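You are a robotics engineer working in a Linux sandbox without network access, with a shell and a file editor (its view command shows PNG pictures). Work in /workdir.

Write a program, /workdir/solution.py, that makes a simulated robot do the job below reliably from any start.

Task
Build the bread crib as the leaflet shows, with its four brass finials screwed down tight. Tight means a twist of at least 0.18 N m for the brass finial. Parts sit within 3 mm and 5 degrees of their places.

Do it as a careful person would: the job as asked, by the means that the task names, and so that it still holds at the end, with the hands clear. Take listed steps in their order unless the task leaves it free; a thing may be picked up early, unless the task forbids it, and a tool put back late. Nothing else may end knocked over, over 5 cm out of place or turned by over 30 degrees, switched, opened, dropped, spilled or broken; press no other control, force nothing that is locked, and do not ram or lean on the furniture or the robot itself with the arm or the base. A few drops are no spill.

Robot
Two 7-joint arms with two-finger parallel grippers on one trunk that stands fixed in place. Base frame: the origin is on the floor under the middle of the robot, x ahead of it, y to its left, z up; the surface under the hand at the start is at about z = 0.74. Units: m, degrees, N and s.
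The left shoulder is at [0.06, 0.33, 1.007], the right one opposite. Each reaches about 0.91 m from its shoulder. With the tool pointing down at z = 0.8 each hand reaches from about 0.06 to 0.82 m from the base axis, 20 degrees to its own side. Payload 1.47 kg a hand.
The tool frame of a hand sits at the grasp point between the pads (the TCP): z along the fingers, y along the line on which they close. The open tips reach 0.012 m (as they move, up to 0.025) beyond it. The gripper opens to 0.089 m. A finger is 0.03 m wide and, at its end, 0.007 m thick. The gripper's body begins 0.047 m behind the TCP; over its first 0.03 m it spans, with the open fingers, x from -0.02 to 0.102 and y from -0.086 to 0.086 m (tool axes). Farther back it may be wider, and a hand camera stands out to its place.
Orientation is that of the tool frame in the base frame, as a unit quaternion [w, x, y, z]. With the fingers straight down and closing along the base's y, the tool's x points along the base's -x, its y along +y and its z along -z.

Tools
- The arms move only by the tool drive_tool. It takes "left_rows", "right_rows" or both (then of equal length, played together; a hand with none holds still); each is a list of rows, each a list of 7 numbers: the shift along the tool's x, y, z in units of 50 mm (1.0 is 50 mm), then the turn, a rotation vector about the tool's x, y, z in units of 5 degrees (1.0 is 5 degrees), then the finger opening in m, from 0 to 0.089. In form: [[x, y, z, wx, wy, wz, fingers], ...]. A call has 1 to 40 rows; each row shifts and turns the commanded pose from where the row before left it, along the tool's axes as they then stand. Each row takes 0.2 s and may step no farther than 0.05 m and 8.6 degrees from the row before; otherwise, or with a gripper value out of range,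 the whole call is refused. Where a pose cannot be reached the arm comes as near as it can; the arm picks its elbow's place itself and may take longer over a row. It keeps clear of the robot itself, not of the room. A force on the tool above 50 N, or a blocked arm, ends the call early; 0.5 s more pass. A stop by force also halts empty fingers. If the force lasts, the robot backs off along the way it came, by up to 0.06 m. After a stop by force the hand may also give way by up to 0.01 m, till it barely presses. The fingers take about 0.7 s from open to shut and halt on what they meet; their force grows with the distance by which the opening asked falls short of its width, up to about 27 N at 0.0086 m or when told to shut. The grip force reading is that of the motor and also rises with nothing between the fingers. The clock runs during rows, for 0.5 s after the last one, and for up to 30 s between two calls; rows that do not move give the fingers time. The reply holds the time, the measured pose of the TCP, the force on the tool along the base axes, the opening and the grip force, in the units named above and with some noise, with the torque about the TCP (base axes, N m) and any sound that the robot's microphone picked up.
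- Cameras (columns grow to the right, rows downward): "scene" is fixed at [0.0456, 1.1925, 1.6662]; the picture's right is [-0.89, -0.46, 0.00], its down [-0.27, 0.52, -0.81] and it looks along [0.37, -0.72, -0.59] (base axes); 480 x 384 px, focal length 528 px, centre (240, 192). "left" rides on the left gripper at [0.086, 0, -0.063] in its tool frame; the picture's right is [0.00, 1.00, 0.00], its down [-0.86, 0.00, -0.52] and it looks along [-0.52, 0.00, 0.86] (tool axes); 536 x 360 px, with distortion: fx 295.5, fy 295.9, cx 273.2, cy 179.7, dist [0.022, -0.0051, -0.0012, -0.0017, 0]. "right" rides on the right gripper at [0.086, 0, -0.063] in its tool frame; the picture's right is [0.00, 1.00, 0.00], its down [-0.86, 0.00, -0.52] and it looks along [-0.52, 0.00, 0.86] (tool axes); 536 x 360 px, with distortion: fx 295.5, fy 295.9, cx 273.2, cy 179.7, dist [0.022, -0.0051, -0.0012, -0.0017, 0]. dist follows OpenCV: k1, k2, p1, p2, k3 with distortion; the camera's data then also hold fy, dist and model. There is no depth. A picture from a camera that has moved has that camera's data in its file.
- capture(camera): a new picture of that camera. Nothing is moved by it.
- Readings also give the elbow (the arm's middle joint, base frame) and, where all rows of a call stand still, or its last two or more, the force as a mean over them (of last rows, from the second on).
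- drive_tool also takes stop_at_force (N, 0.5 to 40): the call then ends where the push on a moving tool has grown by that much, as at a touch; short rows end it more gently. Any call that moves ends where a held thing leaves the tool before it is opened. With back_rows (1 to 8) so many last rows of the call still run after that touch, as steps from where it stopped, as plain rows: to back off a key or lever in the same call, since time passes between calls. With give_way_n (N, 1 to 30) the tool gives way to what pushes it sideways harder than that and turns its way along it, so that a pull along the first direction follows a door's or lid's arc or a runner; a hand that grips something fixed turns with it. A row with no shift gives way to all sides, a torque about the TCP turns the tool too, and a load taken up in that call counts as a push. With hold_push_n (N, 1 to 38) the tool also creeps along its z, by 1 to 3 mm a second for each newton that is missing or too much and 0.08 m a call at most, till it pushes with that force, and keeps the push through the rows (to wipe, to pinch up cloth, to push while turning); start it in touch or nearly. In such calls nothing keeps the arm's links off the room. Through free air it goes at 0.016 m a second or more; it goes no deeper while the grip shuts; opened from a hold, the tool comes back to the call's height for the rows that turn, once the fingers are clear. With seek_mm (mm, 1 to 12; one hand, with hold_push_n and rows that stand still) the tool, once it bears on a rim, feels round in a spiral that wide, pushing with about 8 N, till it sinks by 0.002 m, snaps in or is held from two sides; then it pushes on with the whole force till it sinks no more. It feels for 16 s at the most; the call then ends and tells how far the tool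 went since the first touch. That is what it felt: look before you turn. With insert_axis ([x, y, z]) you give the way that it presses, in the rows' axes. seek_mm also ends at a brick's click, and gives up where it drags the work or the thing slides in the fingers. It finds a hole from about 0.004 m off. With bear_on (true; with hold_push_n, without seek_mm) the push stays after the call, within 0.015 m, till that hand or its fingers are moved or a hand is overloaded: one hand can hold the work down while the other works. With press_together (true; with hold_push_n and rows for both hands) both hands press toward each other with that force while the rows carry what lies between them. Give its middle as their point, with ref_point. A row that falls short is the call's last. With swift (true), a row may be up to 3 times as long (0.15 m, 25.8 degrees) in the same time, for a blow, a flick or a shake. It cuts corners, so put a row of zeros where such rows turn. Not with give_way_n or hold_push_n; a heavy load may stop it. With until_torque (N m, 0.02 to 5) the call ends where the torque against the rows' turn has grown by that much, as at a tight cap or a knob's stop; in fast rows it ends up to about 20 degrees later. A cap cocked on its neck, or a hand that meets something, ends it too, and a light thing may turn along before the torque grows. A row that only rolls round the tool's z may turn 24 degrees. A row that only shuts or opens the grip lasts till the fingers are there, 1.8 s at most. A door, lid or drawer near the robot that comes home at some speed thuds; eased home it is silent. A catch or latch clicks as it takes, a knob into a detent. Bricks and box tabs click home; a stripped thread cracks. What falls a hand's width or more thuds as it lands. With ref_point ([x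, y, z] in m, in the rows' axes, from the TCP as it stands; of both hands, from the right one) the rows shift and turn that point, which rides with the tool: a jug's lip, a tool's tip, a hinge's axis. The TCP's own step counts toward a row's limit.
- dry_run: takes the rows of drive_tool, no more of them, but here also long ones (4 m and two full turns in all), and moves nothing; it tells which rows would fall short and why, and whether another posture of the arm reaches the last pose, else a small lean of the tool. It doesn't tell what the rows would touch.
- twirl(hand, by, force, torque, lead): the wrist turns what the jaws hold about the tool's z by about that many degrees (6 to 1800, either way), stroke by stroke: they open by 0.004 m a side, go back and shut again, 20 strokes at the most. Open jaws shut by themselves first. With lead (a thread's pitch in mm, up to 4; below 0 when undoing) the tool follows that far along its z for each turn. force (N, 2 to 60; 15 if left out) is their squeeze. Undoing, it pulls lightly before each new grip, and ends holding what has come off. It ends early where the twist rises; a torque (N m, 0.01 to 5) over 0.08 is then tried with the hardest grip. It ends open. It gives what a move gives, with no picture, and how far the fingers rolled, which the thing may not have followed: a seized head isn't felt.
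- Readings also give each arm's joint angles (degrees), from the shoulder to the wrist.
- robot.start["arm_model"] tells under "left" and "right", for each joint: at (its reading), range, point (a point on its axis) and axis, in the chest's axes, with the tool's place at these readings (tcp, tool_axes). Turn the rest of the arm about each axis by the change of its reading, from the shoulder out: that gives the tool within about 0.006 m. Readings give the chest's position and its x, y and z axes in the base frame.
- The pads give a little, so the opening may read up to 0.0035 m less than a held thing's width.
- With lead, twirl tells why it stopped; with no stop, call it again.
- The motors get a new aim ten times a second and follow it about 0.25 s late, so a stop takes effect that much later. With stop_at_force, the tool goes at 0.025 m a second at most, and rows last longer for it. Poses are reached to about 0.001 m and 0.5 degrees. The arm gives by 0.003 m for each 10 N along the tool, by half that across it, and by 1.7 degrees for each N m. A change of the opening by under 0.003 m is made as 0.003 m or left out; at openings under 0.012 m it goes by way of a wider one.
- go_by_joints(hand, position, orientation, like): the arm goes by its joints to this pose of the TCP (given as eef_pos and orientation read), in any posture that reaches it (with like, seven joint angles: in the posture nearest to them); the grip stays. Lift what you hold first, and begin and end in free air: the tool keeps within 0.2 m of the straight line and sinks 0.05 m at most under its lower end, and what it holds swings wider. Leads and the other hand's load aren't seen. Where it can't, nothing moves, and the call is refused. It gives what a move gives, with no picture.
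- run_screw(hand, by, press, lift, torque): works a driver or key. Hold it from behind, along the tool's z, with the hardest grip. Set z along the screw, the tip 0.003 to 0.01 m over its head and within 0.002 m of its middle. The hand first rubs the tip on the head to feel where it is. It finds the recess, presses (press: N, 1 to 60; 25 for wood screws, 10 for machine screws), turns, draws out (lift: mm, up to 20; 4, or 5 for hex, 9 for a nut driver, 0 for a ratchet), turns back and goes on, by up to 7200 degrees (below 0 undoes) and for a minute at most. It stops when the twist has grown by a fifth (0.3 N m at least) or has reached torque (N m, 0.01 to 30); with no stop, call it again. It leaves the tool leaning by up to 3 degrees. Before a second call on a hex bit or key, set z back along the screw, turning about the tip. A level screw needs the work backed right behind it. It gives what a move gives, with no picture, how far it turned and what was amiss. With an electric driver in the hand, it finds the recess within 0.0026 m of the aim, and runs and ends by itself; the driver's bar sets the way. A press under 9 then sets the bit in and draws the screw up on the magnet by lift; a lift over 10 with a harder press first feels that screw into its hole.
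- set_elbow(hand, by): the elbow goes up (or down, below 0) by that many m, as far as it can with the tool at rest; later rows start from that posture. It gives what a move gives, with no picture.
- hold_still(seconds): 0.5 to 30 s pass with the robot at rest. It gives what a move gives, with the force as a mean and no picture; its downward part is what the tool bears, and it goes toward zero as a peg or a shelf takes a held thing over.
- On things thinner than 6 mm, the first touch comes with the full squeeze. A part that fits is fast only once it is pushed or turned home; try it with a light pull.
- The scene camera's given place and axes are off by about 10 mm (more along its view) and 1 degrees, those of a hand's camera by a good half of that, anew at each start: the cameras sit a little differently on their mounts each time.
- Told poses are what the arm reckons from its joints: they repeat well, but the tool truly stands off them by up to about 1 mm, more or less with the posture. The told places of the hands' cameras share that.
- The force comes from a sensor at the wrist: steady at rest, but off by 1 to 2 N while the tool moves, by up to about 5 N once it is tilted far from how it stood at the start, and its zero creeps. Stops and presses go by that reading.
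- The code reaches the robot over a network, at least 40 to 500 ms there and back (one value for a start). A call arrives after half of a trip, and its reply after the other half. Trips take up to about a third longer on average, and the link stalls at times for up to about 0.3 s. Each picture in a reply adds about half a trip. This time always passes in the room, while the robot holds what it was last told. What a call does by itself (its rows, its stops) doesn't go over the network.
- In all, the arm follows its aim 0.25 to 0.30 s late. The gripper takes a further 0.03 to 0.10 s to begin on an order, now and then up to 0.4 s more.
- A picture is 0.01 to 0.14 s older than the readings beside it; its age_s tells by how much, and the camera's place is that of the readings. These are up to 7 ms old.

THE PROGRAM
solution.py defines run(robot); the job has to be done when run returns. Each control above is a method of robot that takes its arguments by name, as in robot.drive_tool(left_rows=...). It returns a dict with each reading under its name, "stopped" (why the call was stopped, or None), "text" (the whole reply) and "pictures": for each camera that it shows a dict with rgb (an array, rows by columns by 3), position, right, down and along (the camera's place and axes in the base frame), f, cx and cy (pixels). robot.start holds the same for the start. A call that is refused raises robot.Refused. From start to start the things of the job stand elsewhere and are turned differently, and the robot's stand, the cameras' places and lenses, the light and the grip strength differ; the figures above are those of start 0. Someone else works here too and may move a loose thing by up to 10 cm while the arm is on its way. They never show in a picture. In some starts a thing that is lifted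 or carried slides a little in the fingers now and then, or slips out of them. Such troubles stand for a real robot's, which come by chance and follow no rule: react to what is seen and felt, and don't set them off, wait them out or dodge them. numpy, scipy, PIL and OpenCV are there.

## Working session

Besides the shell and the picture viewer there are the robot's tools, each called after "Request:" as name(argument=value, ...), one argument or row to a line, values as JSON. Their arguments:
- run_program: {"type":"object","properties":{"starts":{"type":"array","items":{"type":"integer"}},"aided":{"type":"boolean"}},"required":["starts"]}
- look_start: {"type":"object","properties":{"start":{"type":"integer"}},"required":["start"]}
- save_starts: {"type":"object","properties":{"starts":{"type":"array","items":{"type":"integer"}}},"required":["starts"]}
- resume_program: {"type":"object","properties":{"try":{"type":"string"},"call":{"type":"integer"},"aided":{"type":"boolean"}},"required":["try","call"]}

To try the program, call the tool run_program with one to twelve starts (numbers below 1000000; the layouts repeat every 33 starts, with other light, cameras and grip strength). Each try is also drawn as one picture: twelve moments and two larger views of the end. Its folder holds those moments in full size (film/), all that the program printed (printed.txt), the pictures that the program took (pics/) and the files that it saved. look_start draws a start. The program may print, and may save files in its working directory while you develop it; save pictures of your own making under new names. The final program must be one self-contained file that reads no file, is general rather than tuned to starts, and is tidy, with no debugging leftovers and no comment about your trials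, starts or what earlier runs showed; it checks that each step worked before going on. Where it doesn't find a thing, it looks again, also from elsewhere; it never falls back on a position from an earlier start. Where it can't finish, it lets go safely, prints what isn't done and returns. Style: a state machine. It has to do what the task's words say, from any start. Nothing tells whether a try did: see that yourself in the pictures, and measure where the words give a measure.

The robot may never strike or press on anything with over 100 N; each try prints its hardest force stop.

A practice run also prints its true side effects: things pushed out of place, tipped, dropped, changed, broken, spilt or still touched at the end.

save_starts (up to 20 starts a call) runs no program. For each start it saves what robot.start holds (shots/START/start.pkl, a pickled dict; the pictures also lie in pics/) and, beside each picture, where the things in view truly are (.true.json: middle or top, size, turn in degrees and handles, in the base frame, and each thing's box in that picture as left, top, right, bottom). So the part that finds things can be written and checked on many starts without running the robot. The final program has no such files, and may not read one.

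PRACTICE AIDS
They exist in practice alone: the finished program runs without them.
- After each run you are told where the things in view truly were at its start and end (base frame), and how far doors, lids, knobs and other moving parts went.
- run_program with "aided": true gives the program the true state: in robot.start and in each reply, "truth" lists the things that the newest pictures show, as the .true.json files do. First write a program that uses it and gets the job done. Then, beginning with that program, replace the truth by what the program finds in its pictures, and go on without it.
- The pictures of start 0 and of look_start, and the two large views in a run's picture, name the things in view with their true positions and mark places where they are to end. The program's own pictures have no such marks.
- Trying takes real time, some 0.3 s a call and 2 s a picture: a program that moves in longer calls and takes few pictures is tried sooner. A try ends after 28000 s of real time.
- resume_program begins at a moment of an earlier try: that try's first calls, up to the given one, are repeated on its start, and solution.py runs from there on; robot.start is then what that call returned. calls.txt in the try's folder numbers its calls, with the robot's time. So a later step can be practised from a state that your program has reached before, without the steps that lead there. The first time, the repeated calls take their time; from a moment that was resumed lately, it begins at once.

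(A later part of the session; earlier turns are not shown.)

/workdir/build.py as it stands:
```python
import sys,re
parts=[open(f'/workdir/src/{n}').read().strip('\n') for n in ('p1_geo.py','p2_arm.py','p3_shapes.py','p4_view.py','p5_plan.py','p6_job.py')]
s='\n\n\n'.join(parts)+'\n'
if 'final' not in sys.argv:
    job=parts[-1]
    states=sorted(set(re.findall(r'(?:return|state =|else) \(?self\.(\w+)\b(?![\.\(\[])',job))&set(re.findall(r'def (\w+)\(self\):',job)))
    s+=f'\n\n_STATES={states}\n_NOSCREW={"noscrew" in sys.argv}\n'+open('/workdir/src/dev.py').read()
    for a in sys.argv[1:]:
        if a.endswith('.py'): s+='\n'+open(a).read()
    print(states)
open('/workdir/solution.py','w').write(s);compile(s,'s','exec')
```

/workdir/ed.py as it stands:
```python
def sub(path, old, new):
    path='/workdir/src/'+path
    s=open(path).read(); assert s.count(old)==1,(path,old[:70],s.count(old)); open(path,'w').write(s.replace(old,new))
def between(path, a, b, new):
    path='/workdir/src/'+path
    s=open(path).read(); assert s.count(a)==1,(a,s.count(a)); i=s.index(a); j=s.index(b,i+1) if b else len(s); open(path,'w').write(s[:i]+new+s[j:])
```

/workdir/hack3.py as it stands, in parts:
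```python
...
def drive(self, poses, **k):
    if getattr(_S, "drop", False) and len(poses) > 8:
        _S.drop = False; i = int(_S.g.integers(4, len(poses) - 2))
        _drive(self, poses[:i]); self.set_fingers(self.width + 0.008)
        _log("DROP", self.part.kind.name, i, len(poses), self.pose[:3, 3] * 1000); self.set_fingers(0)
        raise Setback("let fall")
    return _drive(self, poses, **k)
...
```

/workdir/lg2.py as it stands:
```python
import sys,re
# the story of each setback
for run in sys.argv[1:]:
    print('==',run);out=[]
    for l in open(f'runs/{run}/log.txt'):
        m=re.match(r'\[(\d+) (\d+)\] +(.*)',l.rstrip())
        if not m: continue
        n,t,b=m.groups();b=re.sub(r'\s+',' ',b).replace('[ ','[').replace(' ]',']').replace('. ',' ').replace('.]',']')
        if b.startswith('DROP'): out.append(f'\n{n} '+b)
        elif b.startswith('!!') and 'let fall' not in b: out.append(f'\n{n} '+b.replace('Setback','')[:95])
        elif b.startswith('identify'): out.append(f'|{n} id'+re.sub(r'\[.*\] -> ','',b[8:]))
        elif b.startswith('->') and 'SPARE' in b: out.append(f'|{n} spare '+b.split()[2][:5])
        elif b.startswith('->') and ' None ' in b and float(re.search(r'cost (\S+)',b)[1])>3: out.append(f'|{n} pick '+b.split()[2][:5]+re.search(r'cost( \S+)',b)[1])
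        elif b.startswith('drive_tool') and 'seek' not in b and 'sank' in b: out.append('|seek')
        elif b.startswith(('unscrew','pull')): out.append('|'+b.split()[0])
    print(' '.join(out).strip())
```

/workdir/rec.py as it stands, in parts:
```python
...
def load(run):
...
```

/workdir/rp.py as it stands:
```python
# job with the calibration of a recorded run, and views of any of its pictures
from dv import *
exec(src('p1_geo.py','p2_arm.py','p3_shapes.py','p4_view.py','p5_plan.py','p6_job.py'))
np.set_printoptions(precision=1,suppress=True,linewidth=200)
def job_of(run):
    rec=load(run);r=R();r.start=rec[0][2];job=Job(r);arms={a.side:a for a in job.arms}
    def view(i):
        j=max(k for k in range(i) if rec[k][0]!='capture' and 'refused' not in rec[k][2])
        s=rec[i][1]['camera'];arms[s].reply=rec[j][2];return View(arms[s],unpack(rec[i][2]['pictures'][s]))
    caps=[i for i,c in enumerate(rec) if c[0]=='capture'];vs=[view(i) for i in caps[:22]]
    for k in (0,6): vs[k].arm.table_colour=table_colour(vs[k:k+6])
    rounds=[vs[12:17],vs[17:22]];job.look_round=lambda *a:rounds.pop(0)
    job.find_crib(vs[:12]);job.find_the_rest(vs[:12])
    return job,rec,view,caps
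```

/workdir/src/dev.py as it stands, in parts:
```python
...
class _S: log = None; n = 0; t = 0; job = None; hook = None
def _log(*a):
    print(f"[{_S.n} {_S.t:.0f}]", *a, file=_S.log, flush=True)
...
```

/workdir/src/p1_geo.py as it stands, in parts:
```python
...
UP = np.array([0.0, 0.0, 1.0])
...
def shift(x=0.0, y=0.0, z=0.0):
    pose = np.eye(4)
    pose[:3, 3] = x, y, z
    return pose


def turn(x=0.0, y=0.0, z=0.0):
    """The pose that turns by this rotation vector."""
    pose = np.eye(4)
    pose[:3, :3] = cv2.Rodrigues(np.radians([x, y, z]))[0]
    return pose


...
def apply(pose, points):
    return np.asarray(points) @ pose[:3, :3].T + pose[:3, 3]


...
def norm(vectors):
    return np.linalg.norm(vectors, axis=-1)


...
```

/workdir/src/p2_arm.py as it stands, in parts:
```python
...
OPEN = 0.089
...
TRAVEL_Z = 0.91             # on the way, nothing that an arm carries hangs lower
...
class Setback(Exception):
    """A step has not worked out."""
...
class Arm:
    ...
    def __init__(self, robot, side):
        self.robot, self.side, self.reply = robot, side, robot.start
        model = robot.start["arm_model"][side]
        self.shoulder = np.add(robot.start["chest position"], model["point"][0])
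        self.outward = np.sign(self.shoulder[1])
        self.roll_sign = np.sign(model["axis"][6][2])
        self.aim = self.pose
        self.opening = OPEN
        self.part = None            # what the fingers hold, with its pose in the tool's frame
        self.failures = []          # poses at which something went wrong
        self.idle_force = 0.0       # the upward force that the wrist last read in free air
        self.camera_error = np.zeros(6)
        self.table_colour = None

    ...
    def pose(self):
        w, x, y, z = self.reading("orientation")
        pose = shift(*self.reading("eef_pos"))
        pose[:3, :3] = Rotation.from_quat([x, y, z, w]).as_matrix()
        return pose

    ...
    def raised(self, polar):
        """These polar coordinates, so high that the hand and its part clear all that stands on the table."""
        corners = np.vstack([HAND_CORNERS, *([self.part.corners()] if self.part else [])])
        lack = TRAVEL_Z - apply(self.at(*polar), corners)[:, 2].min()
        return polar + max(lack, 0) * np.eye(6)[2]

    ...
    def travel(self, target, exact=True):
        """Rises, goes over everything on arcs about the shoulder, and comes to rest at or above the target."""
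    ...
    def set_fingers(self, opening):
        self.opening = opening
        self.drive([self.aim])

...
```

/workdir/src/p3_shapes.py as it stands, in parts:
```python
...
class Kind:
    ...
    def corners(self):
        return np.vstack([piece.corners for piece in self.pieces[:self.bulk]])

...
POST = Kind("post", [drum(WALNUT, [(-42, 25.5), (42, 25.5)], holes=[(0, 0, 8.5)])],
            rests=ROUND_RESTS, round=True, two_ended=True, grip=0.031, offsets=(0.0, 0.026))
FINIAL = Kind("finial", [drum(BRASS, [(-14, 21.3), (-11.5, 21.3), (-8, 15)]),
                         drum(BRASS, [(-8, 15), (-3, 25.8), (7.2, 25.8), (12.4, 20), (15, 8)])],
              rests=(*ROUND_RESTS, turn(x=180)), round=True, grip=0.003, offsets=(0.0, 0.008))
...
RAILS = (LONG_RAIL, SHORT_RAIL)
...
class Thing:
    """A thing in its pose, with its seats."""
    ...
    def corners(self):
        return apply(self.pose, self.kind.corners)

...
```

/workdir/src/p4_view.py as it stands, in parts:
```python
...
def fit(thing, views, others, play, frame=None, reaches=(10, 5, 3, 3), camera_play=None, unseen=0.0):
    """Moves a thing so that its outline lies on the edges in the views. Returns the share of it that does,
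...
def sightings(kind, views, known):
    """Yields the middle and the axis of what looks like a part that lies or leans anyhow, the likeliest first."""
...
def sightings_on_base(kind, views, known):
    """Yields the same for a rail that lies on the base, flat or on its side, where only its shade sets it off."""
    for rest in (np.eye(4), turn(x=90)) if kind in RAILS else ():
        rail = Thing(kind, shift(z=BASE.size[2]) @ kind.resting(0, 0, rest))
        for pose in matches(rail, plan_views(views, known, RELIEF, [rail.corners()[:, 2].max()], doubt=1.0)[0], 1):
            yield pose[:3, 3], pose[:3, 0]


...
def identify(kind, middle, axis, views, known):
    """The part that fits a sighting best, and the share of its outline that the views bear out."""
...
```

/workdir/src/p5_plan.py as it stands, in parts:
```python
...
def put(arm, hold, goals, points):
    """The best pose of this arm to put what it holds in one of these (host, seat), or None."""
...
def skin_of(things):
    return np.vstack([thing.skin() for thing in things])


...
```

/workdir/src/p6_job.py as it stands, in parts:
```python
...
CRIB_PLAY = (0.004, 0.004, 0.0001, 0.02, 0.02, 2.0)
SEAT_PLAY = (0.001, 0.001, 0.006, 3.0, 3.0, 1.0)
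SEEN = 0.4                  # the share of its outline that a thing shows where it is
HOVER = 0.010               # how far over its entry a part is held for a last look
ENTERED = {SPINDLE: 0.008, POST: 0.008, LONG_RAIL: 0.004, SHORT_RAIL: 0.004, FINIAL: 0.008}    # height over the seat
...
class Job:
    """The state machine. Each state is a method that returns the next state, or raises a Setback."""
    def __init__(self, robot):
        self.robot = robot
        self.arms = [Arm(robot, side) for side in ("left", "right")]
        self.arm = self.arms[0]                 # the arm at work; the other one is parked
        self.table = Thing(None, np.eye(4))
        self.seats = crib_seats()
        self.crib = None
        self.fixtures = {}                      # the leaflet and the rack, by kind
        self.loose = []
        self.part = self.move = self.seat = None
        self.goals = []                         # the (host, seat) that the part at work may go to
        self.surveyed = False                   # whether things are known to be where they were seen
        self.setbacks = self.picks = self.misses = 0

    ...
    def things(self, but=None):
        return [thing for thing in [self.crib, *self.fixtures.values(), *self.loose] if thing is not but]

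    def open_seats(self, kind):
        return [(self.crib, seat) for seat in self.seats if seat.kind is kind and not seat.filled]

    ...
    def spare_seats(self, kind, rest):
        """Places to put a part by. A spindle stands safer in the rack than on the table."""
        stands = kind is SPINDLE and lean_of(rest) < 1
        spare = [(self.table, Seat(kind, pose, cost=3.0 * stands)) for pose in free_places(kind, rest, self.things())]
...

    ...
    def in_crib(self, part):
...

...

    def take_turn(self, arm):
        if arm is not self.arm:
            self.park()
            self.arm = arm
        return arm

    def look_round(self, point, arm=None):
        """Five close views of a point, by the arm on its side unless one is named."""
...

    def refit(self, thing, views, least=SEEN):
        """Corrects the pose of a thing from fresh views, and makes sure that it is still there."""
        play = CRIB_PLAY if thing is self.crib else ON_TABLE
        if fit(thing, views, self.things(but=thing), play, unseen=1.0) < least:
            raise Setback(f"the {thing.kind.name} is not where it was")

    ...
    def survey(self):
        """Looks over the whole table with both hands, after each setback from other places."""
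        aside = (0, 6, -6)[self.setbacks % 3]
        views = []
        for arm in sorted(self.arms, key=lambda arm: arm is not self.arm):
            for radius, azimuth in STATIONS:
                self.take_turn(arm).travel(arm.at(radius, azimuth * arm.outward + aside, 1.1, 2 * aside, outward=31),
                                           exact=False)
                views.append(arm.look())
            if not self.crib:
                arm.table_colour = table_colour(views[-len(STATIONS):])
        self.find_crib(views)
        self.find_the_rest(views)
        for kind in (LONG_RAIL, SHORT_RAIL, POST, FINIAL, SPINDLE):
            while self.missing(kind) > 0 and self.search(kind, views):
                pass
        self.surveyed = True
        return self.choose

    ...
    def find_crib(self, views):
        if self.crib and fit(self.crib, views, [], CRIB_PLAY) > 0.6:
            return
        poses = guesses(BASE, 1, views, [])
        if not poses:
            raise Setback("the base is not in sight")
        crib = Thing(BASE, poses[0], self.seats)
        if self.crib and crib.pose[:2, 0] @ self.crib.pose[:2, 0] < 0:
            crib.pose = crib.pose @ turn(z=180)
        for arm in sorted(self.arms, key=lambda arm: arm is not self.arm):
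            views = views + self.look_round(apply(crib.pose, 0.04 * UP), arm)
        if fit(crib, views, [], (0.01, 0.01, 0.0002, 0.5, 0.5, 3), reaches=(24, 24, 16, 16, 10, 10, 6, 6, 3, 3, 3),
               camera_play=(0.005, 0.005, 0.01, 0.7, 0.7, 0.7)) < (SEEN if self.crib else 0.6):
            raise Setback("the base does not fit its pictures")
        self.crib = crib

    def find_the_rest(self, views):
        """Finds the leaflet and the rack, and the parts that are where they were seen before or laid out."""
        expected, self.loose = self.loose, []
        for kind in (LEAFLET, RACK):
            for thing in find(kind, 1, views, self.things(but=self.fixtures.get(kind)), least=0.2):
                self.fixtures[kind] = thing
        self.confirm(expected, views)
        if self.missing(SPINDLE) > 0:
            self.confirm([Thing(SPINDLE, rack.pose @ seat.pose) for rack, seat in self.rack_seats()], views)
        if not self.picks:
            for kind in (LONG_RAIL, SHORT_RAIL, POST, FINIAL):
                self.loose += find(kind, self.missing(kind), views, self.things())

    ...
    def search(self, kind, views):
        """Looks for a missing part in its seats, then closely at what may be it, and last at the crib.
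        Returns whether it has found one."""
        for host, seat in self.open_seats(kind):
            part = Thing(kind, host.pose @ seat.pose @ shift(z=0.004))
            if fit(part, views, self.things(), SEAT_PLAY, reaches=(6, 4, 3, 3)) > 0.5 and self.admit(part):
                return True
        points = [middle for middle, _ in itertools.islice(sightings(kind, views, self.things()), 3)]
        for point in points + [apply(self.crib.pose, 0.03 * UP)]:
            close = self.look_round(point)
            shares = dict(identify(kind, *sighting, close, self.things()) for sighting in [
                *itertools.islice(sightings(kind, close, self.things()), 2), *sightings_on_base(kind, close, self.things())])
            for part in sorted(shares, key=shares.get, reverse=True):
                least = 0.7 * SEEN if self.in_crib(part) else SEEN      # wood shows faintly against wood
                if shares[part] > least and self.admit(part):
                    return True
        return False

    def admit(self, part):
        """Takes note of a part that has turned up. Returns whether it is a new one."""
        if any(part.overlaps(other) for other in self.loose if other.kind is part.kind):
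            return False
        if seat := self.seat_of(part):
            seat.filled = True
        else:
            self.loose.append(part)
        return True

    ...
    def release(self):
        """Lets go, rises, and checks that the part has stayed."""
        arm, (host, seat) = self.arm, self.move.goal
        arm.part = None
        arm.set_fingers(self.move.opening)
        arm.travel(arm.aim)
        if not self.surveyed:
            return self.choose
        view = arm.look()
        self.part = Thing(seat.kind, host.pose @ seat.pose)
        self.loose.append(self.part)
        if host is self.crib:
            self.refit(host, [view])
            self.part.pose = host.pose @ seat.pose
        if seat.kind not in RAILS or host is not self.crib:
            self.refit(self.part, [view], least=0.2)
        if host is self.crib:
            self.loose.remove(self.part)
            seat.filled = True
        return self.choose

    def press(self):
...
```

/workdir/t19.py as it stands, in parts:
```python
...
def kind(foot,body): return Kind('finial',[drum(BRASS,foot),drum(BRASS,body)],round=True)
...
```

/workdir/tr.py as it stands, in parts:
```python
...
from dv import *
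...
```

```bash
cd /workdir && cat > e.py <<'EOF'
from ed import *
sub('p2_arm.py','''        self.opening = OPEN
''','''        self.opening = OPEN
        self.travel_z = TRAVEL_Z
''')
sub('p2_arm.py','lack = TRAVEL_Z - apply','lack = self.travel_z - apply')
sub('p6_job.py','''    def take_turn(self, arm):
        if arm''','''    def take_turn(self, arm):
        """Puts this arm to work, and has it keep above a rail that stands on end."""
        tops = [part.corners()[:, 2].max() + 0.015 for part in self.loose]
        arm.travel_z = self.arm.travel_z = max([TRAVEL_Z, *tops])
        if arm''')
sub('p6_job.py','''        arm = self.arm
        self.move = put(''','''        arm = self.take_turn(self.arm)
        self.move = put(''')
sub('p6_job.py','def refit(self, thing, views, least=SEEN):','def refit(self, thing, views, least=FAINT):')
sub('p6_job.py','''SEEN = 0.4                  # the share of its outline that a thing shows where it is
''','''CLEAR, SEEN, FAINT = 0.6, 0.4, 0.3                  # shares of its outline that a thing shows where it is
''')
sub('p6_job.py','CRIB_PLAY) > 0.6:','CRIB_PLAY) > CLEAR:')
sub('p6_job.py','(SEEN if self.crib else 0.6)','(SEEN if self.crib else CLEAR)')
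between('p6_job.py','        points = [middle for middle, _ in','    def admit(','''        known, shares = self.things(), {}
        points = [middle for middle, _ in itertools.islice(sightings(kind, views, known), 3)]
        for point in points + [apply(self.crib.pose, 0.03 * UP)]:
            close = self.look_round(point)
            spotted = [*itertools.islice(sightings(kind, close, known), 2), *sightings_on_base(kind, close, known)]
            shares.update(identify(kind, *sighting, close, known) for sighting in spotted)
            parts = sorted(shares, key=shares.get, reverse=True)
            if any(shares[part] > CLEAR and self.admit(part) for part in parts):
                return True
        return any(shares[part] > (FAINT if self.in_crib(part) else SEEN) and self.admit(part) for part in parts)

''')
EOF
python e.py; cat > t33.py <<'EOF'
# shares of filled and of empty spindle/post seats in the surveys of aided runs
from rp import *
import re
for run in sys.argv[1:]:
    job,rec,view,caps=job_of(run)
    starts=[int(m[1]) for l in open(f'runs/{run}/log.txt') if (m:=re.match(r'\[(\d+) \d+\] survey',l))][1:]
    last=None
    for n in starts:
        idx=[c for c in caps if c>n][:12];T=[t for i in idx for t in truth_of(rec[i][2])]
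        b=[t for t in T if t['name']=='crib base'][0]
        job.crib.pose=shift(*b['centre'][:2],.752)@turn(z=b['yaw'])
        for s in job.seats: s.filled=any(s.kind.name in t['name'] and norm(np.array(t['centre'])-(job.crib.pose@s.pose)[:3,3])<.009 for t in T)
        key=[s.filled for s in job.seats]
        if key==last: continue
        last=key;vs=[view(i) for i in idx];job.loose=[];out=f'{run} {n} {fit(job.crib,vs,[],CRIB_PLAY):.2f}:'
        for s in job.seats:
            was,s.filled=s.filled,False
            sh=fit(Thing(s.kind,job.crib.pose@s.pose),vs,job.things(),(.001,.001,.003,.5,.5,.5),reaches=(3,3));s.filled=was
            out+=f' {sh*100:.0f}' if was else f' ({sh*100:.0f})'
        print(out,flush=True)
EOF
export OMP_NUM_THREADS=1; python t33.py 033_start92 033_start78 033_start101 032_start96 > a.txt & python t33.py 033_start120 033_start127 033_start105 031_start73 > b.txt; wait; cat a.txt b.txt
```

```text
033_start92 78 0.91: (1) (0) (0) (0) (2) 87 (0) (0) (0) (0) (2) (1) (3) (7) (1) (3) (0) (1) (4) (3)
033_start92 189 0.88: (0) 94 87 88 (1) 91 87 60 (1) (1) (2) (3) (1) (8) (2) (1) (2) (2) (2) (2)
033_start92 241 0.90: (0) 91 86 86 (1) 91 85 (1) (0) (1) (3) (3) (1) (3) (9) (5) (3) (0) (2) (1)
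033_start92 385 0.86: 81 85 87 90 85 87 83 (1) (2) (0) 96 93 (1) (2) (1) (0) (0) (0) (0) (0)
033_start92 468 0.87: 89 90 81 70 80 88 86 (1) (1) 81 90 92 (0) (2) (0) (14) (0) (0) (0) (0)
033_start92 603 0.72: 0 -0 0 43 66 60 78 (0) 55 62 62 90 77 79 91 (97) (0) (-0) (1) (0)
033_start78 74 0.88: (0) (0) 66 (3) (0) (0) (0) (0) (2) (3) (0) (1) (1) (1) (1) (1) (1) (2) (0) (3)
033_start78 173 0.89: 86 86 94 92 (5) 88 (-0) (0) (0) (2) (2) (3) (9) (3) (1) (3) (1) (0) (2) (0)
033_start78 353 0.86: 89 73 66 86 82 20 80 78 84 92 92 79 (0) 95 (0) (1) (0) (0) (3) (0)
033_start120 111 0.82: (0) (0) (1) (0) (-0) 88 (0) (3) (0) (2) (2) (3) (2) (4) (2) (1) (1) (1) (1) (2)
033_start120 316 0.84: 89 (1) 88 88 91 84 (3) 74 (1) (1) (1) (1) (3) (1) (2) (10) (1) (1) (1) (0)
033_start120 386 0.87: 92 (1) 92 91 82 85 79 90 (1) (2) (1) (2) (1) (1) (1) (13) (1) (1) (1) (1)
033_start120 508 0.85: 86 87 91 76 90 84 77 85 87 92 (1) 82 (0) (1) (2) (0) (0) (-0) (3) (0)
033_start127 99 0.93: 94 (0) (0) (0) (1) 93 93 (0) (1) (1) (1) (2) (1) (0) (2) (4) (3) (0) (0) (0)
033_start127 184 0.88: 83 58 (0) (0) 93 88 86 77 (3) (0) (2) (1) (1) (1) (8) (3) (5) (1) (0) (2)
033_start127 452 0.73: 55 68 64 29 21 77 58 26 58 94 63 57 82 80 (94) 82 (3) (0) (64) (6)
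033_start105 118 0.89: (0) (1) 97 (0) 92 93 90 (0) (1) (1) (3) (1) (1) (11) (3) (6) (2) (2) (5) (2)
033_start105 192 0.91: (3) 94 86 (0) 92 91 92 81 (1) (0) (2) (3) (2) (3) (7) (12) (1) (1) (1) (4)
033_start105 274 0.90: (1) 91 93 82 96 95 94 89 (1) (0) (3) (2) (2) (4) (5) (6) (3) (1) (3) (1)
033_start105 443 0.79: 52 39 86 80 71 75 65 93 88 74 70 90 94 85 (14) (9) (7) (5) (6) (3)
033_start105 526 0.83: 76 80 53 84 73 80 81 70 78 79 92 96 98 94 94 (2) (0) (4) (4) (4)Traceback (most recent call last):
  File "/workdir/t33.py", line 10, in <module>
    b=[t for t in T if t['name']=='crib base'][0]
      ~~~~~~~~~~~~~~~~~~~~~~~~~~~~~~~~~~~~~~~~^^^
IndexError: list index out of range
Traceback (most recent call last):
  File "/workdir/t33.py", line 10, in <module>
    b=[t for t in T if t['name']=='crib base'][0]
      ~~~~~~~~~~~~~~~~~~~~~~~~~~~~~~~~~~~~~~~~^^^
IndexError: list index out of range
```

```bash
cd /workdir && cat > e.py <<'EOF'
from ed import *
sub('p6_job.py','''        self.find_crib(views)
        self.find_the_rest''','''        self.find_crib(views)
        self.check_uprights(views)
        self.find_the_rest''')
sub('p6_job.py','''    def find_the_rest(''','''    def check_uprights(self, views):
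        """Makes sure of the spindles and the posts in the crib, as long as no rail hides them."""
        filled = [seat for seat in self.seats if seat.filled]
        if not any(seat.kind in RAILS for seat in filled):
            for seat in filled:
                part, seat.filled = Thing(seat.kind, self.crib.pose @ seat.pose), False
                seat.filled = fit(part, views, self.things(), SEAT_PLAY, reaches=(3, 3)) > FAINT

    def find_the_rest(''')
sub('p6_job.py','''        """Lets go, rises, and checks that the part has stayed."""''','''        """Lets go, rises, and checks that the part has stayed. After the last post, everything is looked over."""''')
sub('p6_job.py','''            self.loose.remove(self.part)
            seat.filled = True
''','''            self.loose.remove(self.part)
            seat.filled = True
            self.surveyed = seat.kind is not POST or bool(self.open_seats(POST))
''')
EOF
python e.py; cat > hack5.py <<'EOF'
# practice: lets the first long and the first short rail fall askew on the free table
MAX_SETBACKS = 8
_carry = Job.carry
_S.dropped = set()
def carry(self):
    arm = self.arm; kind = arm.part.kind
    if kind not in RAILS or kind in _S.dropped or not self.surveyed or abs(arm.part.pose[2, 2]) < 0.98: return _carry(self)
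    _S.dropped.add(kind)
    move = put(arm, arm.part.pose, self.spare_seats(kind, np.eye(4)), skin_of(self.things()))
    arm.travel(move.tool)
    g = np.random.default_rng(int(abs(self.crib.pose[0, 3]) * 1e5) + len(_S.dropped))
    tools = [shift(z=0.05) @ arm.aim @ turn(x=s * g.uniform(70, 95)) for s in (1, -1)]
    back = arm.aim; tool = max(tools, key=arm.slack)
    arm.drive([tool]); arm.set_fingers(0.05); arm.drive([tool @ shift(z=-0.04)])
    _log("DROP", kind.name, arm.pose[:3, 3] * 1000); arm.drive([tool, back]); arm.set_fingers(0)
    raise Setback("let fall")
Job.carry = carry
def inspect(self): return self.finish
Job.inspect = inspect
_next = Job.next_seat
def next_seat(self):
    s = _next(self); return None if s and s.kind is FINIAL else s
Job.next_seat = next_seat
EOF
python build.py noscrew hack5.py; awk 'length>120' src/p*.py; export OMP_NUM_THREADS=1; python - <<'EOF'
import pickle;W=pickle.load(open('worlds.pkl','rb'));print(len(W))
EOF
python t11.py plain 0 1 2 3 4 5 > a.txt & python t11.py plain 6 7 8 9 10 11 > b.txt; wait; cat a.txt b.txt
```

```text
['align', 'approach', 'begin', 'carry', 'choose', 'engage', 'finish', 'grasp', 'insert', 'inspect', 'make_room', 'press', 'pull', 'recover', 'regrip', 'release', 'retry', 'screw', 'shove', 'survey', 'tighten', 'undo', 'unscrew']
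12
Still running in the background as job /tmp/bash_jobs.1000/474eca098bf7 (pid 4901).
```

```bash
cd /workdir && cat a.txt b.txt; cat /tmp/bash_jobs.1000/474eca098bf7/stderr
```

```text
0 20 [60s]
1 22 lo:l6.0+0.4/17/0 fi:r2.4+3.8/10/10>T0 fi:l3.5+5.4/30/30>T0 [113s]
2 21 fi:r0.5+3.0/0/0>T0 [88s]
3 21 fi:r0.6+3.2/0/0>T0 [83s]
4 21 fi:r2.5+4.6/20/20>T0 [89s]
5 20 [69s]
6 24 lo:r10.0+3.6/23/20>T0 sh:r7.0+3.6/23/20>T0 fi:r2.0+3.7/10/10>T0 fi:r2.9+4.7/20/20>T0 [178s]
7 22 sh:r4.4+3.6/23/20>T0 fi:r3.5+5.1/30/30>T0 [105s]
8 21 fi:r1.9+4.0/10/10>T0 [78s]
9 21 po:r3.9+2.5/30/30 lo:l14.8+0.3/22/0 sh:r4.8+1.8/23/20 fi:r0.7+3.2/0/0>T0 [144s]
10 22 lo:l5.4+0.4/17/0 sh:r7.0+1.8/26/20 fi:r0.5+3.2/0/0>T0 fi:r1.5+4.0/10/10>T0 [169s]
11 25 pull pull pull po:l1.8+2.4/10/10>T0 lo:l5.4+2.0/16/10 fi:l1.7+4.0/10/10>T0 [134s]
```

Request:
run_program(
  starts=[132,135,140,146,153,160],
)

```text
start 132: the program ran to its end; ended at 1390 s after 429 calls; force stops 0; side effects: none; picture: runs/034_start132/film.png
truly, at the start (base frame, m): crib base middle [0.442, 0.164, 0.807], turned -179.0 degrees; ash spindle middle [0.564, 0.499, 0.804], turned -90.0 degrees; ash spindle middle [0.564, 0.453, 0.804], turned -90.0 degrees; ash spindle middle [0.564, 0.407, 0.804], turned -90.0 degrees; ash spindle middle [0.564, 0.361, 0.804], turned -90.0 degrees; ash spindle middle [0.616, 0.499, 0.804], turned -90.0 degrees; ash spindle middle [0.616, 0.453, 0.804], turned -90.0 degrees; ash spindle middle [0.616, 0.407, 0.804], turned -90.0 degrees; ash spindle middle [0.616, 0.361, 0.804], turned -90.0 degrees; turned post middle [0.587, -0.206, 0.782], turned -158.0 degrees; turned post middle [0.632, -0.002, 0.782], turned 61.0 degrees; turned post middle [0.549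, -0.358, 0.782], turned -52.0 degrees; turned post middle [0.622, 0.143, 0.782], turned 107.0 degrees; long rail middle [0.753, 0.54, 0.748], turned 109.0 degrees; short rail middle [0.783, 0.153, 0.748], turned 86.0 degrees; long rail middle [0.709, 0.187, 0.748], turned -85.0 degrees
truly, at the end (base frame, m): crib base middle [0.438, 0.163, 0.807], turned 178.0 degrees; ash spindle middle [0.488, 0.109, 0.804], turned 178.0 degrees; ash spindle middle [0.542, 0.16, 0.804], turned 147.0 degrees; ash spindle middle [0.44, 0.215, 0.804], turned -124.0 degrees; ash spindle middle [0.334, 0.166, 0.804], turned 85.0 degrees; ash spindle middle [0.492, 0.213, 0.804], turned -123.0 degrees; ash spindle middle [0.436, 0.111, 0.804], turned 177.0 degrees; ash spindle middle [0.385, 0.113, 0.804], turned 55.0 degrees; ash spindle middle [0.388, 0.217, 0.804], turned -127.0 degrees; turned post middle [0.333, 0.114, 0.806], turned -23.0 degrees; turned post middle [0.54, 0.108, 0.806], turned 48.0 degrees; turned post middle [0.544, 0.211, 0.806], turned -180.0 degrees; long rail middle [0.439, 0.215, 0.856], turned 178.0 degrees; short rail middle [0.334, 0.167, 0.856], turned 89.0 degrees; long rail middle [0.437, 0.111, 0.856], turned -2.0 degrees; short rail middle [0.542, 0.16, 0.856], turned 89.0 degrees
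carry: let fall
carry: let fall
Not done: 4 x finial not seen in its place
real 2109 cpu 266 sim 1389.9

start 135: the program ran to its end; ended at 1373 s after 480 calls; force stops 0; side effects: none; picture: runs/034_start135/film.png
truly, at the start (base frame, m): crib base middle [0.517, 0.076, 0.807], turned 15.0 degrees; ash spindle middle [0.564, 0.399, 0.804], turned -90.0 degrees; ash spindle middle [0.564, 0.353, 0.804], turned -90.0 degrees; ash spindle middle [0.564, 0.307, 0.804], turned -90.0 degrees; ash spindle middle [0.564, 0.261, 0.804], turned -90.0 degrees; ash spindle middle [0.616, 0.399, 0.804], turned -90.0 degrees; ash spindle middle [0.616, 0.353, 0.804], turned -90.0 degrees; ash spindle middle [0.616, 0.307, 0.804], turned -90.0 degrees; ash spindle middle [0.616, 0.261, 0.804], turned -90.0 degrees; turned post middle [0.435, -0.202, 0.782], turned -22.0 degrees; turned post middle [0.557, -0.175, 0.782], turned 123.0 degrees; turned post middle [0.482, -0.075, 0.782], turned -57.0 degrees; turned post middle [0.578, -0.397, 0.782], turned 45.0 degrees; long rail middle [0.715, 0.147, 0.748], turned 95.0 degrees; short rail middle [0.67, -0.279, 0.748], turned -95.0 degrees; long rail middle [0.784, 0.241, 0.748], turned -90.0 degrees
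truly, at the end (base frame, m): crib base middle [0.518, 0.075, 0.807], turned 14.0 degrees; ash spindle middle [0.581, 0.038, 0.804], turned -173.0 degrees; ash spindle middle [0.531, 0.025, 0.804], turned -174.0 degrees; ash spindle middle [0.505, 0.126, 0.804], turned -45.0 degrees; ash spindle middle [0.555, 0.139, 0.804], turned -119.0 degrees; ash spindle middle [0.481, 0.012, 0.804], turned 134.0 degrees; ash spindle middle [0.417, 0.05, 0.804], turned 165.0 degrees; turned post middle [0.632, 0.051, 0.806], turned 12.0 degrees; turned post middle [0.43, -0.001, 0.806], turned 37.0 degrees; turned post middle [0.606, 0.151, 0.806], turned 28.0 degrees; turned post middle [0.404, 0.099, 0.806], turned 180.0 degrees; long rail middle [0.505, 0.126, 0.856], turned -166.0 degrees; short rail middle [0.619, 0.101, 0.856], turned -76.0 degrees; long rail middle [0.531, 0.025, 0.856], turned 14.0 degrees; short rail middle [0.417, 0.05, 0.856], turned -76.0 degrees; brass finial middle [0.769, -0.34, 0.754], turned -96.0 degrees
carry: let fall
carry: let fall
align: stopped in row 25 (right hand): the held thing left the tool; the commanded pose is now the measured one
Not done: 4 x finial not seen in its place
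real 2223 cpu 437 sim 1372.5

start 140: the program ran to its end; ended at 1572 s after 507 calls; force stops 0; side effects: none; picture: runs/034_start140/film.png
truly, at the start (base frame, m): crib base middle [0.501, 0.221, 0.808], turned -163.0 degrees; ash spindle middle [0.564, 0.499, 0.804], turned -90.0 degrees; ash spindle middle [0.564, 0.453, 0.804], turned -90.0 degrees; ash spindle middle [0.564, 0.407, 0.804], turned -90.0 degrees; ash spindle middle [0.564, 0.361, 0.804], turned -90.0 degrees; ash spindle middle [0.616, 0.499, 0.804], turned -90.0 degrees; ash spindle middle [0.616, 0.453, 0.804], turned -90.0 degrees; ash spindle middle [0.616, 0.407, 0.804], turned -90.0 degrees; ash spindle middle [0.616, 0.361, 0.804], turned -90.0 degrees; turned post middle [0.757, -0.058, 0.782], turned 47.0 degrees; turned post middle [0.492, -0.145, 0.782], turned -7.0 degrees; turned post middle [0.604, -0.241, 0.782], turned -67.0 degrees; turned post middle [0.605, -0.341, 0.782], turned 109.0 degrees; long rail middle [0.692, 0.315, 0.748], turned -88.0 degrees; short rail middle [0.504, -0.028, 0.748], turned 105.0 degrees; long rail middle [0.773, 0.335, 0.748], turned -102.0 degrees
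truly, at the end (base frame, m): crib base middle [0.501, 0.222, 0.808], turned -163.0 degrees; ash spindle middle [0.486, 0.272, 0.805], turned -104.0 degrees; ash spindle middle [0.402, 0.191, 0.805], turned 107.0 degrees; ash spindle middle [0.536, 0.287, 0.806], turned -108.0 degrees; ash spindle middle [0.467, 0.157, 0.804], turned 74.0 degrees; ash spindle middle [0.436, 0.256, 0.805], turned -104.0 degrees; turned post middle [0.585, 0.303, 0.808], turned 87.0 degrees; long rail middle [0.517, 0.172, 0.856], turned 17.0 degrees; short rail middle [0.403, 0.19, 0.857], turned 107.0 degrees; long rail middle [0.487, 0.271, 0.857], turned -163.0 degrees; brass finial middle [0.393, -0.029, 0.754], turned 40.0 degrees
carry: let fall
carry: let fall
align: the right arm fell short of a pose
carry: the right arm fell short of a pose
Not done: 4 x finial not seen in its place
real 2590 cpu 400 sim 1572.1

start 146: the program ran to its end; ended at 1572 s after 532 calls; force stops 0; side effects: none; picture: runs/034_start146/film.png
truly, at the start (base frame, m): crib base middle [0.554, 0.205, 0.807], turned 161.0 degrees; ash spindle middle [0.614, 0.499, 0.804], turned -90.0 degrees; ash spindle middle [0.614, 0.453, 0.804], turned -90.0 degrees; ash spindle middle [0.614, 0.407, 0.804], turned -90.0 degrees; ash spindle middle [0.614, 0.361, 0.804], turned -90.0 degrees; ash spindle middle [0.666, 0.499, 0.804], turned -90.0 degrees; ash spindle middle [0.666, 0.453, 0.804], turned -90.0 degrees; ash spindle middle [0.666, 0.407, 0.804], turned -90.0 degrees; ash spindle middle [0.666, 0.361, 0.804], turned -90.0 degrees; turned post middle [0.454, -0.127, 0.782], turned -128.0 degrees; turned post middle [0.517, -0.122, 0.782], turned 121.0 degrees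; turned post middle [0.657, -0.026, 0.782], turned -13.0 degrees; turned post middle [0.586, -0.16, 0.782], turned -87.0 degrees; long rail middle [0.756, 0.309, 0.748], turned -88.0 degrees; short rail middle [0.753, 0.085, 0.748], turned -91.0 degrees; long rail middle [0.815, 0.292, 0.748], turned -89.0 degrees
truly, at the end (base frame, m): crib base middle [0.554, 0.206, 0.807], turned 161.0 degrees; ash spindle middle [0.537, 0.157, 0.804], turned 160.0 degrees; ash spindle middle [0.586, 0.14, 0.804], turned 157.0 degrees; ash spindle middle [0.652, 0.172, 0.804], turned -122.0 degrees; ash spindle middle [0.488, 0.173, 0.804], turned 19.0 degrees; turned post middle [0.635, 0.123, 0.806], turned 95.0 degrees; turned post middle [0.439, 0.19, 0.806], turned 1.0 degrees; long rail middle [0.571, 0.255, 0.856], turned 161.0 degrees; short rail middle [0.653, 0.172, 0.856], turned -109.0 degrees; long rail middle [0.538, 0.157, 0.856], turned -19.0 degrees; short rail middle [0.456, 0.24, 0.856], turned -109.0 degrees; brass finial middle [0.703, -0.338, 0.754], turned -4.0 degrees; brass finial middle [0.635, -0.184, 0.754], turned 28.0 degrees; brass finial middle [0.768, -0.183, 0.754], turned 157.0 degrees; brass finial middle [0.462, 0.025, 0.754], turned -145.0 degrees
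carry: stopped in row 30 (left hand): the held thing left the tool; the commanded pose is now the measured one
carry: stopped in row 5 (left hand): the held thing left the tool; the commanded pose is now the measured one
carry: let fall
Not done: 4 x finial not seen in its place
real 2771 cpu 683 sim 1571.7

start 153: the program ran to its end; ended at 1445 s after 479 calls; force stops 0; side effects: none; picture: runs/034_start153/film.png
truly, at the start (base frame, m): crib base middle [0.653, 0.082, 0.807], turned -91.0 degrees; ash spindle middle [0.614, 0.399, 0.804], turned -90.0 degrees; ash spindle middle [0.614, 0.353, 0.804], turned -90.0 degrees; ash spindle middle [0.614, 0.307, 0.804], turned -90.0 degrees; ash spindle middle [0.614, 0.261, 0.804], turned -90.0 degrees; ash spindle middle [0.666, 0.399, 0.804], turned -90.0 degrees; ash spindle middle [0.666, 0.353, 0.804], turned -90.0 degrees; ash spindle middle [0.666, 0.307, 0.804], turned -90.0 degrees; ash spindle middle [0.666, 0.261, 0.804], turned -90.0 degrees; turned post middle [0.523, -0.19, 0.782], turned -2.0 degrees; turned post middle [0.504, 0.009, 0.782], turned -147.0 degrees; turned post middle [0.527, -0.106, 0.782], turned -34.0 degrees; turned post middle [0.645, -0.091, 0.782], turned 137.0 degrees; long rail middle [0.765, 0.191, 0.748], turned -87.0 degrees; short rail middle [0.82, -0.027, 0.748], turned 88.0 degrees; long rail middle [0.819, 0.195, 0.748], turned -87.0 degrees
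truly, at the end (base frame, m): crib base middle [0.644, 0.075, 0.807], turned -97.0 degrees; ash spindle middle [0.695, 0.069, 0.804], turned -159.0 degrees; ash spindle middle [0.631, -0.028, 0.804], turned 170.0 degrees; ash spindle middle [0.586, 0.03, 0.804], turned 172.0 degrees; ash spindle middle [0.656, 0.179, 0.804], turned -66.0 degrees; ash spindle middle [0.689, 0.017, 0.804], turned 141.0 degrees; ash spindle middle [0.702, 0.121, 0.804], turned -98.0 degrees; ash spindle middle [0.592, 0.082, 0.804], turned 143.0 degrees; ash spindle middle [0.598, 0.133, 0.804], turned -7.0 degrees; turned post middle [0.708, 0.172, 0.806], turned 90.0 degrees; turned post middle [0.605, 0.184, 0.806], turned -55.0 degrees; turned post middle [0.58, -0.022, 0.806], turned -140.0 degrees; turned post middle [0.683, -0.035, 0.806], turned 101.0 degrees; long rail middle [0.696, 0.069, 0.856], turned -97.0 degrees; short rail middle [0.657, 0.179, 0.856], turned -7.0 degrees; long rail middle [0.593, 0.082, 0.856], turned -97.0 degrees
carry: let fall
carry: let fall
Not done: 4 x finial not seen in its place
real 2541 cpu 428 sim 1445.4

start 160: the program ran to its end; ended at 1456 s after 443 calls; force stops 0; side effects: none; picture: runs/034_start160/film.png
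truly, at the start (base frame, m): crib base middle [0.562, 0.04, 0.807], turned 161.0 degrees; ash spindle middle [0.614, 0.349, 0.804], turned -90.0 degrees; ash spindle middle [0.614, 0.303, 0.804], turned -90.0 degrees; ash spindle middle [0.614, 0.257, 0.804], turned -90.0 degrees; ash spindle middle [0.614, 0.211, 0.804], turned -90.0 degrees; ash spindle middle [0.666, 0.349, 0.804], turned -90.0 degrees; ash spindle middle [0.666, 0.303, 0.804], turned -90.0 degrees; ash spindle middle [0.666, 0.257, 0.804], turned -90.0 degrees; ash spindle middle [0.666, 0.211, 0.804], turned -90.0 degrees; turned post middle [0.814, -0.028, 0.782], turned -10.0 degrees; turned post middle [0.614, -0.304, 0.782], turned -21.0 degrees; turned post middle [0.479, -0.106, 0.782], turned 68.0 degrees; turned post middle [0.545, -0.497, 0.782], turned 10.0 degrees; long rail middle [0.756, 0.222, 0.748], turned 88.0 degrees; short rail middle [0.795, -0.14, 0.748], turned -114.0 degrees; long rail middle [0.818, 0.159, 0.748], turned -92.0 degrees
truly, at the end (base frame, m): crib base middle [0.562, 0.043, 0.807], turned 163.0 degrees; ash spindle middle [0.628, 0.077, 0.804], turned -140.0 degrees; ash spindle middle [0.547, -0.007, 0.804], turned -138.0 degrees; ash spindle middle [0.497, 0.008, 0.804], turned 102.0 degrees; ash spindle middle [0.463, 0.074, 0.804], turned 141.0 degrees; ash spindle middle [0.596, -0.023, 0.804], turned 162.0 degrees; ash spindle middle [0.578, 0.092, 0.804], turned -78.0 degrees; ash spindle middle [0.528, 0.108, 0.804], turned -65.0 degrees; turned post middle [0.448, 0.024, 0.806], turned 131.0 degrees; turned post middle [0.646, -0.038, 0.806], turned -78.0 degrees; turned post middle [0.677, 0.061, 0.806], turned 149.0 degrees; turned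 post middle [0.479, 0.124, 0.806], turned 152.0 degrees; long rail middle [0.547, -0.007, 0.856], turned 163.0 degrees; short rail middle [0.662, 0.012, 0.856], turned -107.0 degrees; long rail middle [0.578, 0.092, 0.856], turned -17.0 degrees; short rail middle [0.463, 0.073, 0.856], turned 73.0 degrees
carry: let fall
carry: let fall
Not done: 4 x finial not seen in its place
real 2444 cpu 348 sim 1456.3
```

```bash
cd /workdir; for r in 132 135 140 146 153 160; do python lg2.py 034_start$r | sed -E 's/\|[0-9]+ id [a-z ]+ (-[0-9.]+|0\.[0-5][0-9]) [^|]*//g' | cut -c1-330; done; n=$(grep -m1 "fell short" runs/034_start140/log.txt | awk -F'[][ ]' '{print $2}'); awk -F'[][ ]' -v n=$n '$2>=n-14 && $2<=n+8' runs/034_start140/log.txt | sed -e 's/  */ /g' | cut -c1-140; python tr.py 034_start140 $((n-4)) $((n+6)) | cut -c1-150
```

```text
== 034_start132
249 DROP long rail [640 37.9 984.5] |291 id long rail 1.00 [641 34.2 748.3] lean 180 yaw 0 |291 id long rail 1.00 [641 34.2 748.3] lean 180 yaw 0 |307 pick long 5.8 |314 spare long |321 pick long 6.6 
350 DROP short rail [658.4 -197.4 997.2] |393 id short rail 1.01 [661.9 -44.6 748.4] lean 0 yaw 175 |393 id short rail 1.01 [661.9 -44.6 748.4] lean 0 yaw -5 
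== 034_start135
252 DROP long rail [410.3 -91.3 985.6] |293 id long rail 1.05 [368.3 -138.3 748.1] lean 0 yaw 110 |293 id long rail 1.05 [368.3 -138.3 748.1] lean 0 yaw -70 |293 id long rail 1.05 [368.3 -138.3 748.2] lean 0 yaw -70 
336 DROP short rail [471 -111 990.3] |378 id short rail 0.96 [629.7 -252.5 748.2] lean 180 yaw 30 |378 id short rail 0.79 [496.3 -13.3 770] lean 144 yaw 14 |395 pick short 3.6 |402 spare short 
404 !! align ('stopped in row 25 (right hand): the held thing left the tool; the commanded pose is  |445 id short rail 0.96 [428.5 -61.5 748.1] lean 180 yaw 150 |445 pick short 4.9 |452 spare short |459 pick short 5.3
== 034_start140
251 DROP long rail [507.4 -191.9 995.1] |292 id long rail 0.94 [472.6 -228.5 748.1] lean 180 yaw 136 |309 pick long 3.5 |315 spare long |322 pick long 6.5 
351 DROP short rail [549.3 -112.9 986.3] |392 id short rail 0.97 [301.5 -373 748.1] lean 180 yaw 140 |410 pick short 6.2 |417 spare short 
419 !! align ('the right arm fell short of a pose') 
422 !! carry ('the right arm fell short of a pose') |425 spare short |473 id short rail 1.02 [320.5 61.1 816] lean 90 yaw 9 |473 id short rail 0.70 [320.6 61 852.8] lean 90 yaw -31 |482 spare short |489 pick short 6.6
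== 034_start146
143 !! carry ('stopped in row 30 (left hand): the held thing left the tool; the commanded pose is n |182 id spindle 0.61 [564.3 149.8 770] lean 90 yaw 96 |182 pick spind 4.2 |304 id spindle 0.68 [473.1 108.5 759.1] lean 77 yaw 74 |304 pick spind 4.6 |367 id long rail 1.04 [756.1 311.6 748.2] lean 0 yaw 91 |367 id long rail 1.04 
409 DROP short rail [613.7 -68.8 987.5] |450 id short rail 0.85 [765.4 70.8 757.3] lean 169 yaw 135 |450 id short rail 0.68 [579.1 256.4 769.7] lean 132 yaw -19 |456 spare short |463 pick short 8.6 |470 spare short |seek |498 pick short 3.7 |506 spare short |514 pick short 5.4
== 034_start153
|pull |pull |262 pick long 4.0 
272 DROP long rail [465.4 -30.1 1004.1] |312 id long rail 0.94 [343.2 -137.3 748.1] lean 180 yaw 170 |312 pick long 3.2 |320 spare long |343 pick long 3.8 |350 spare long |357 pick long 6.5 |395 pick short 9.1 
405 DROP short rail [428.6 -178.3 992.3] |445 id short rail 0.96 [380.8 65.7 747.9] lean 180 yaw 151 |445 id short rail 0.65 [571.4 88 759.8] lean 69 yaw 82 |445 pick short 5.1 |453 spare short |460 pick short 5.4
== 034_start160
|198 pick post 3.5 
253 DROP long rail [522.1 -183 988.4] |296 id long rail 0.93 [393.6 -302.2 748.3] lean 180 yaw 129 |296 pick long 4.0 |313 pick long 3.5 |319 spare long |326 pick long 6.5 
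354 DROP short rail [499.4 -299.7 985.8] |394 id short rail 0.95 [494.7 -118.8 748.1] lean 180 yaw 162 |410 pick short 3.6 |417 spare short |424 pick short 6.4
[407 1209] fit base 0.70 [-0.3 -0.1 0.1] [ 0. 0. -0.]
[407 1209] press left w 0.0444
[410 1218] lower False h -0.7 e [ 1.1 -0. 7.3] [ 0.2 -0. -0.2] F [-2.6, -1.0, 10.6] J [-7, -2]
[410 1218] -> right short rail cost 6.2 open 0.044 [ 347. -410. 770.] [-24. 12.2 -27.5] None cpu 59
[413 1257] fit short rail 0.78 [ 2.2 -1.2 -0. ] [0. 0. 0.2]
[414 1266] lower False h -0.2 e [-0.2 -0.7 -0.2] [-0.1 -0.1 -0.1] F [-0.3, -0.2, 0.0] J [4, 11]
[416 1267] fit held short rail 0.11 [ 1.8 -0.5 0. ] [-0. -0.2 -0.2]
[416 1267] carry right w 0.0241
[417 1276] -> right short rail cost 16.7 open 0.044 [ 305. -116. 877.] [ 3.9 3.9 60.1] SPARE cpu 0
[418 1276] fit held short rail 0.92 [ 0.1 0.2 -1.2] [ 0.1 0.1 -0. ]
[419 1279] !! align Setback('the right arm fell short of a pose')
[419 1279] recover right w 0.0241
[420 1280] carry right w 0.0241
[422 1294] !! carry Setback('the right arm fell short of a pose')
[422 1294] recover right w 0.0241
[423 1295] carry right w 0.0241
[425 1304] -> right short rail cost 14.0 open 0.044 [336. 45. 878.] [81.4 59.4 9.1] SPARE cpu 0
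[427 1314] lower True h -0.8 e [0.9 1. 0. ] [ 0.3 -0.1 0. ] F [-0.2, -0.6, 0.2] J [-120, -125]
[427 1314] release right w 0.0241
415 drive_tool right 1 0.0 t1267.2 [ 348.7 -412.2  770.3] w 0.0241 F [-0.6, -0.3, -0.1] 
416 cap right []
417 drive_tool right 34 0.0 t1276.1 [ 304.1 -116.1 1046.4] w 0.0241 F [0.7, -0.3, -1.6] 
418 cap right []
419 drive_tool right 34 0.0 t1279.2 [ 305.9 -115.3 1010.7] w 0.0241 F [0.5, -0.1, -1.6] 
420 drive_tool right 1 0.0 t1280.1 [ 305.8 -115.4 1010.6] w 0.0241 F [0.5, -0.3, -1.4] 
421 drive_tool right 32 0.0 t1292.3 [ 516.5    5.5 1170.6] w 0.0241 F [-0.2, -0.7, -0.1] 
422 set_elbow right 1 0 t1294.1 [ 515.4    6.1 1170.8] w 0.0241 F [-0.8, -0.2, 0.1] 
423 drive_tool right 1 0.0 t1295.0 [ 516.2    5.2 1170. ] w 0.0241 F [0.0, -0.5, -0.4] 
424 drive_tool right 10 0.0 t1302.9 [ 337.    44.5 1047.2] w 0.0241 F [-0.2, -0.3, -0.2] 
425 set_elbow right 1 0 t1304.0 [ 337.1   44.6 1047.7] w 0.0241 F [0.1, -0.3, -0.5] 
```

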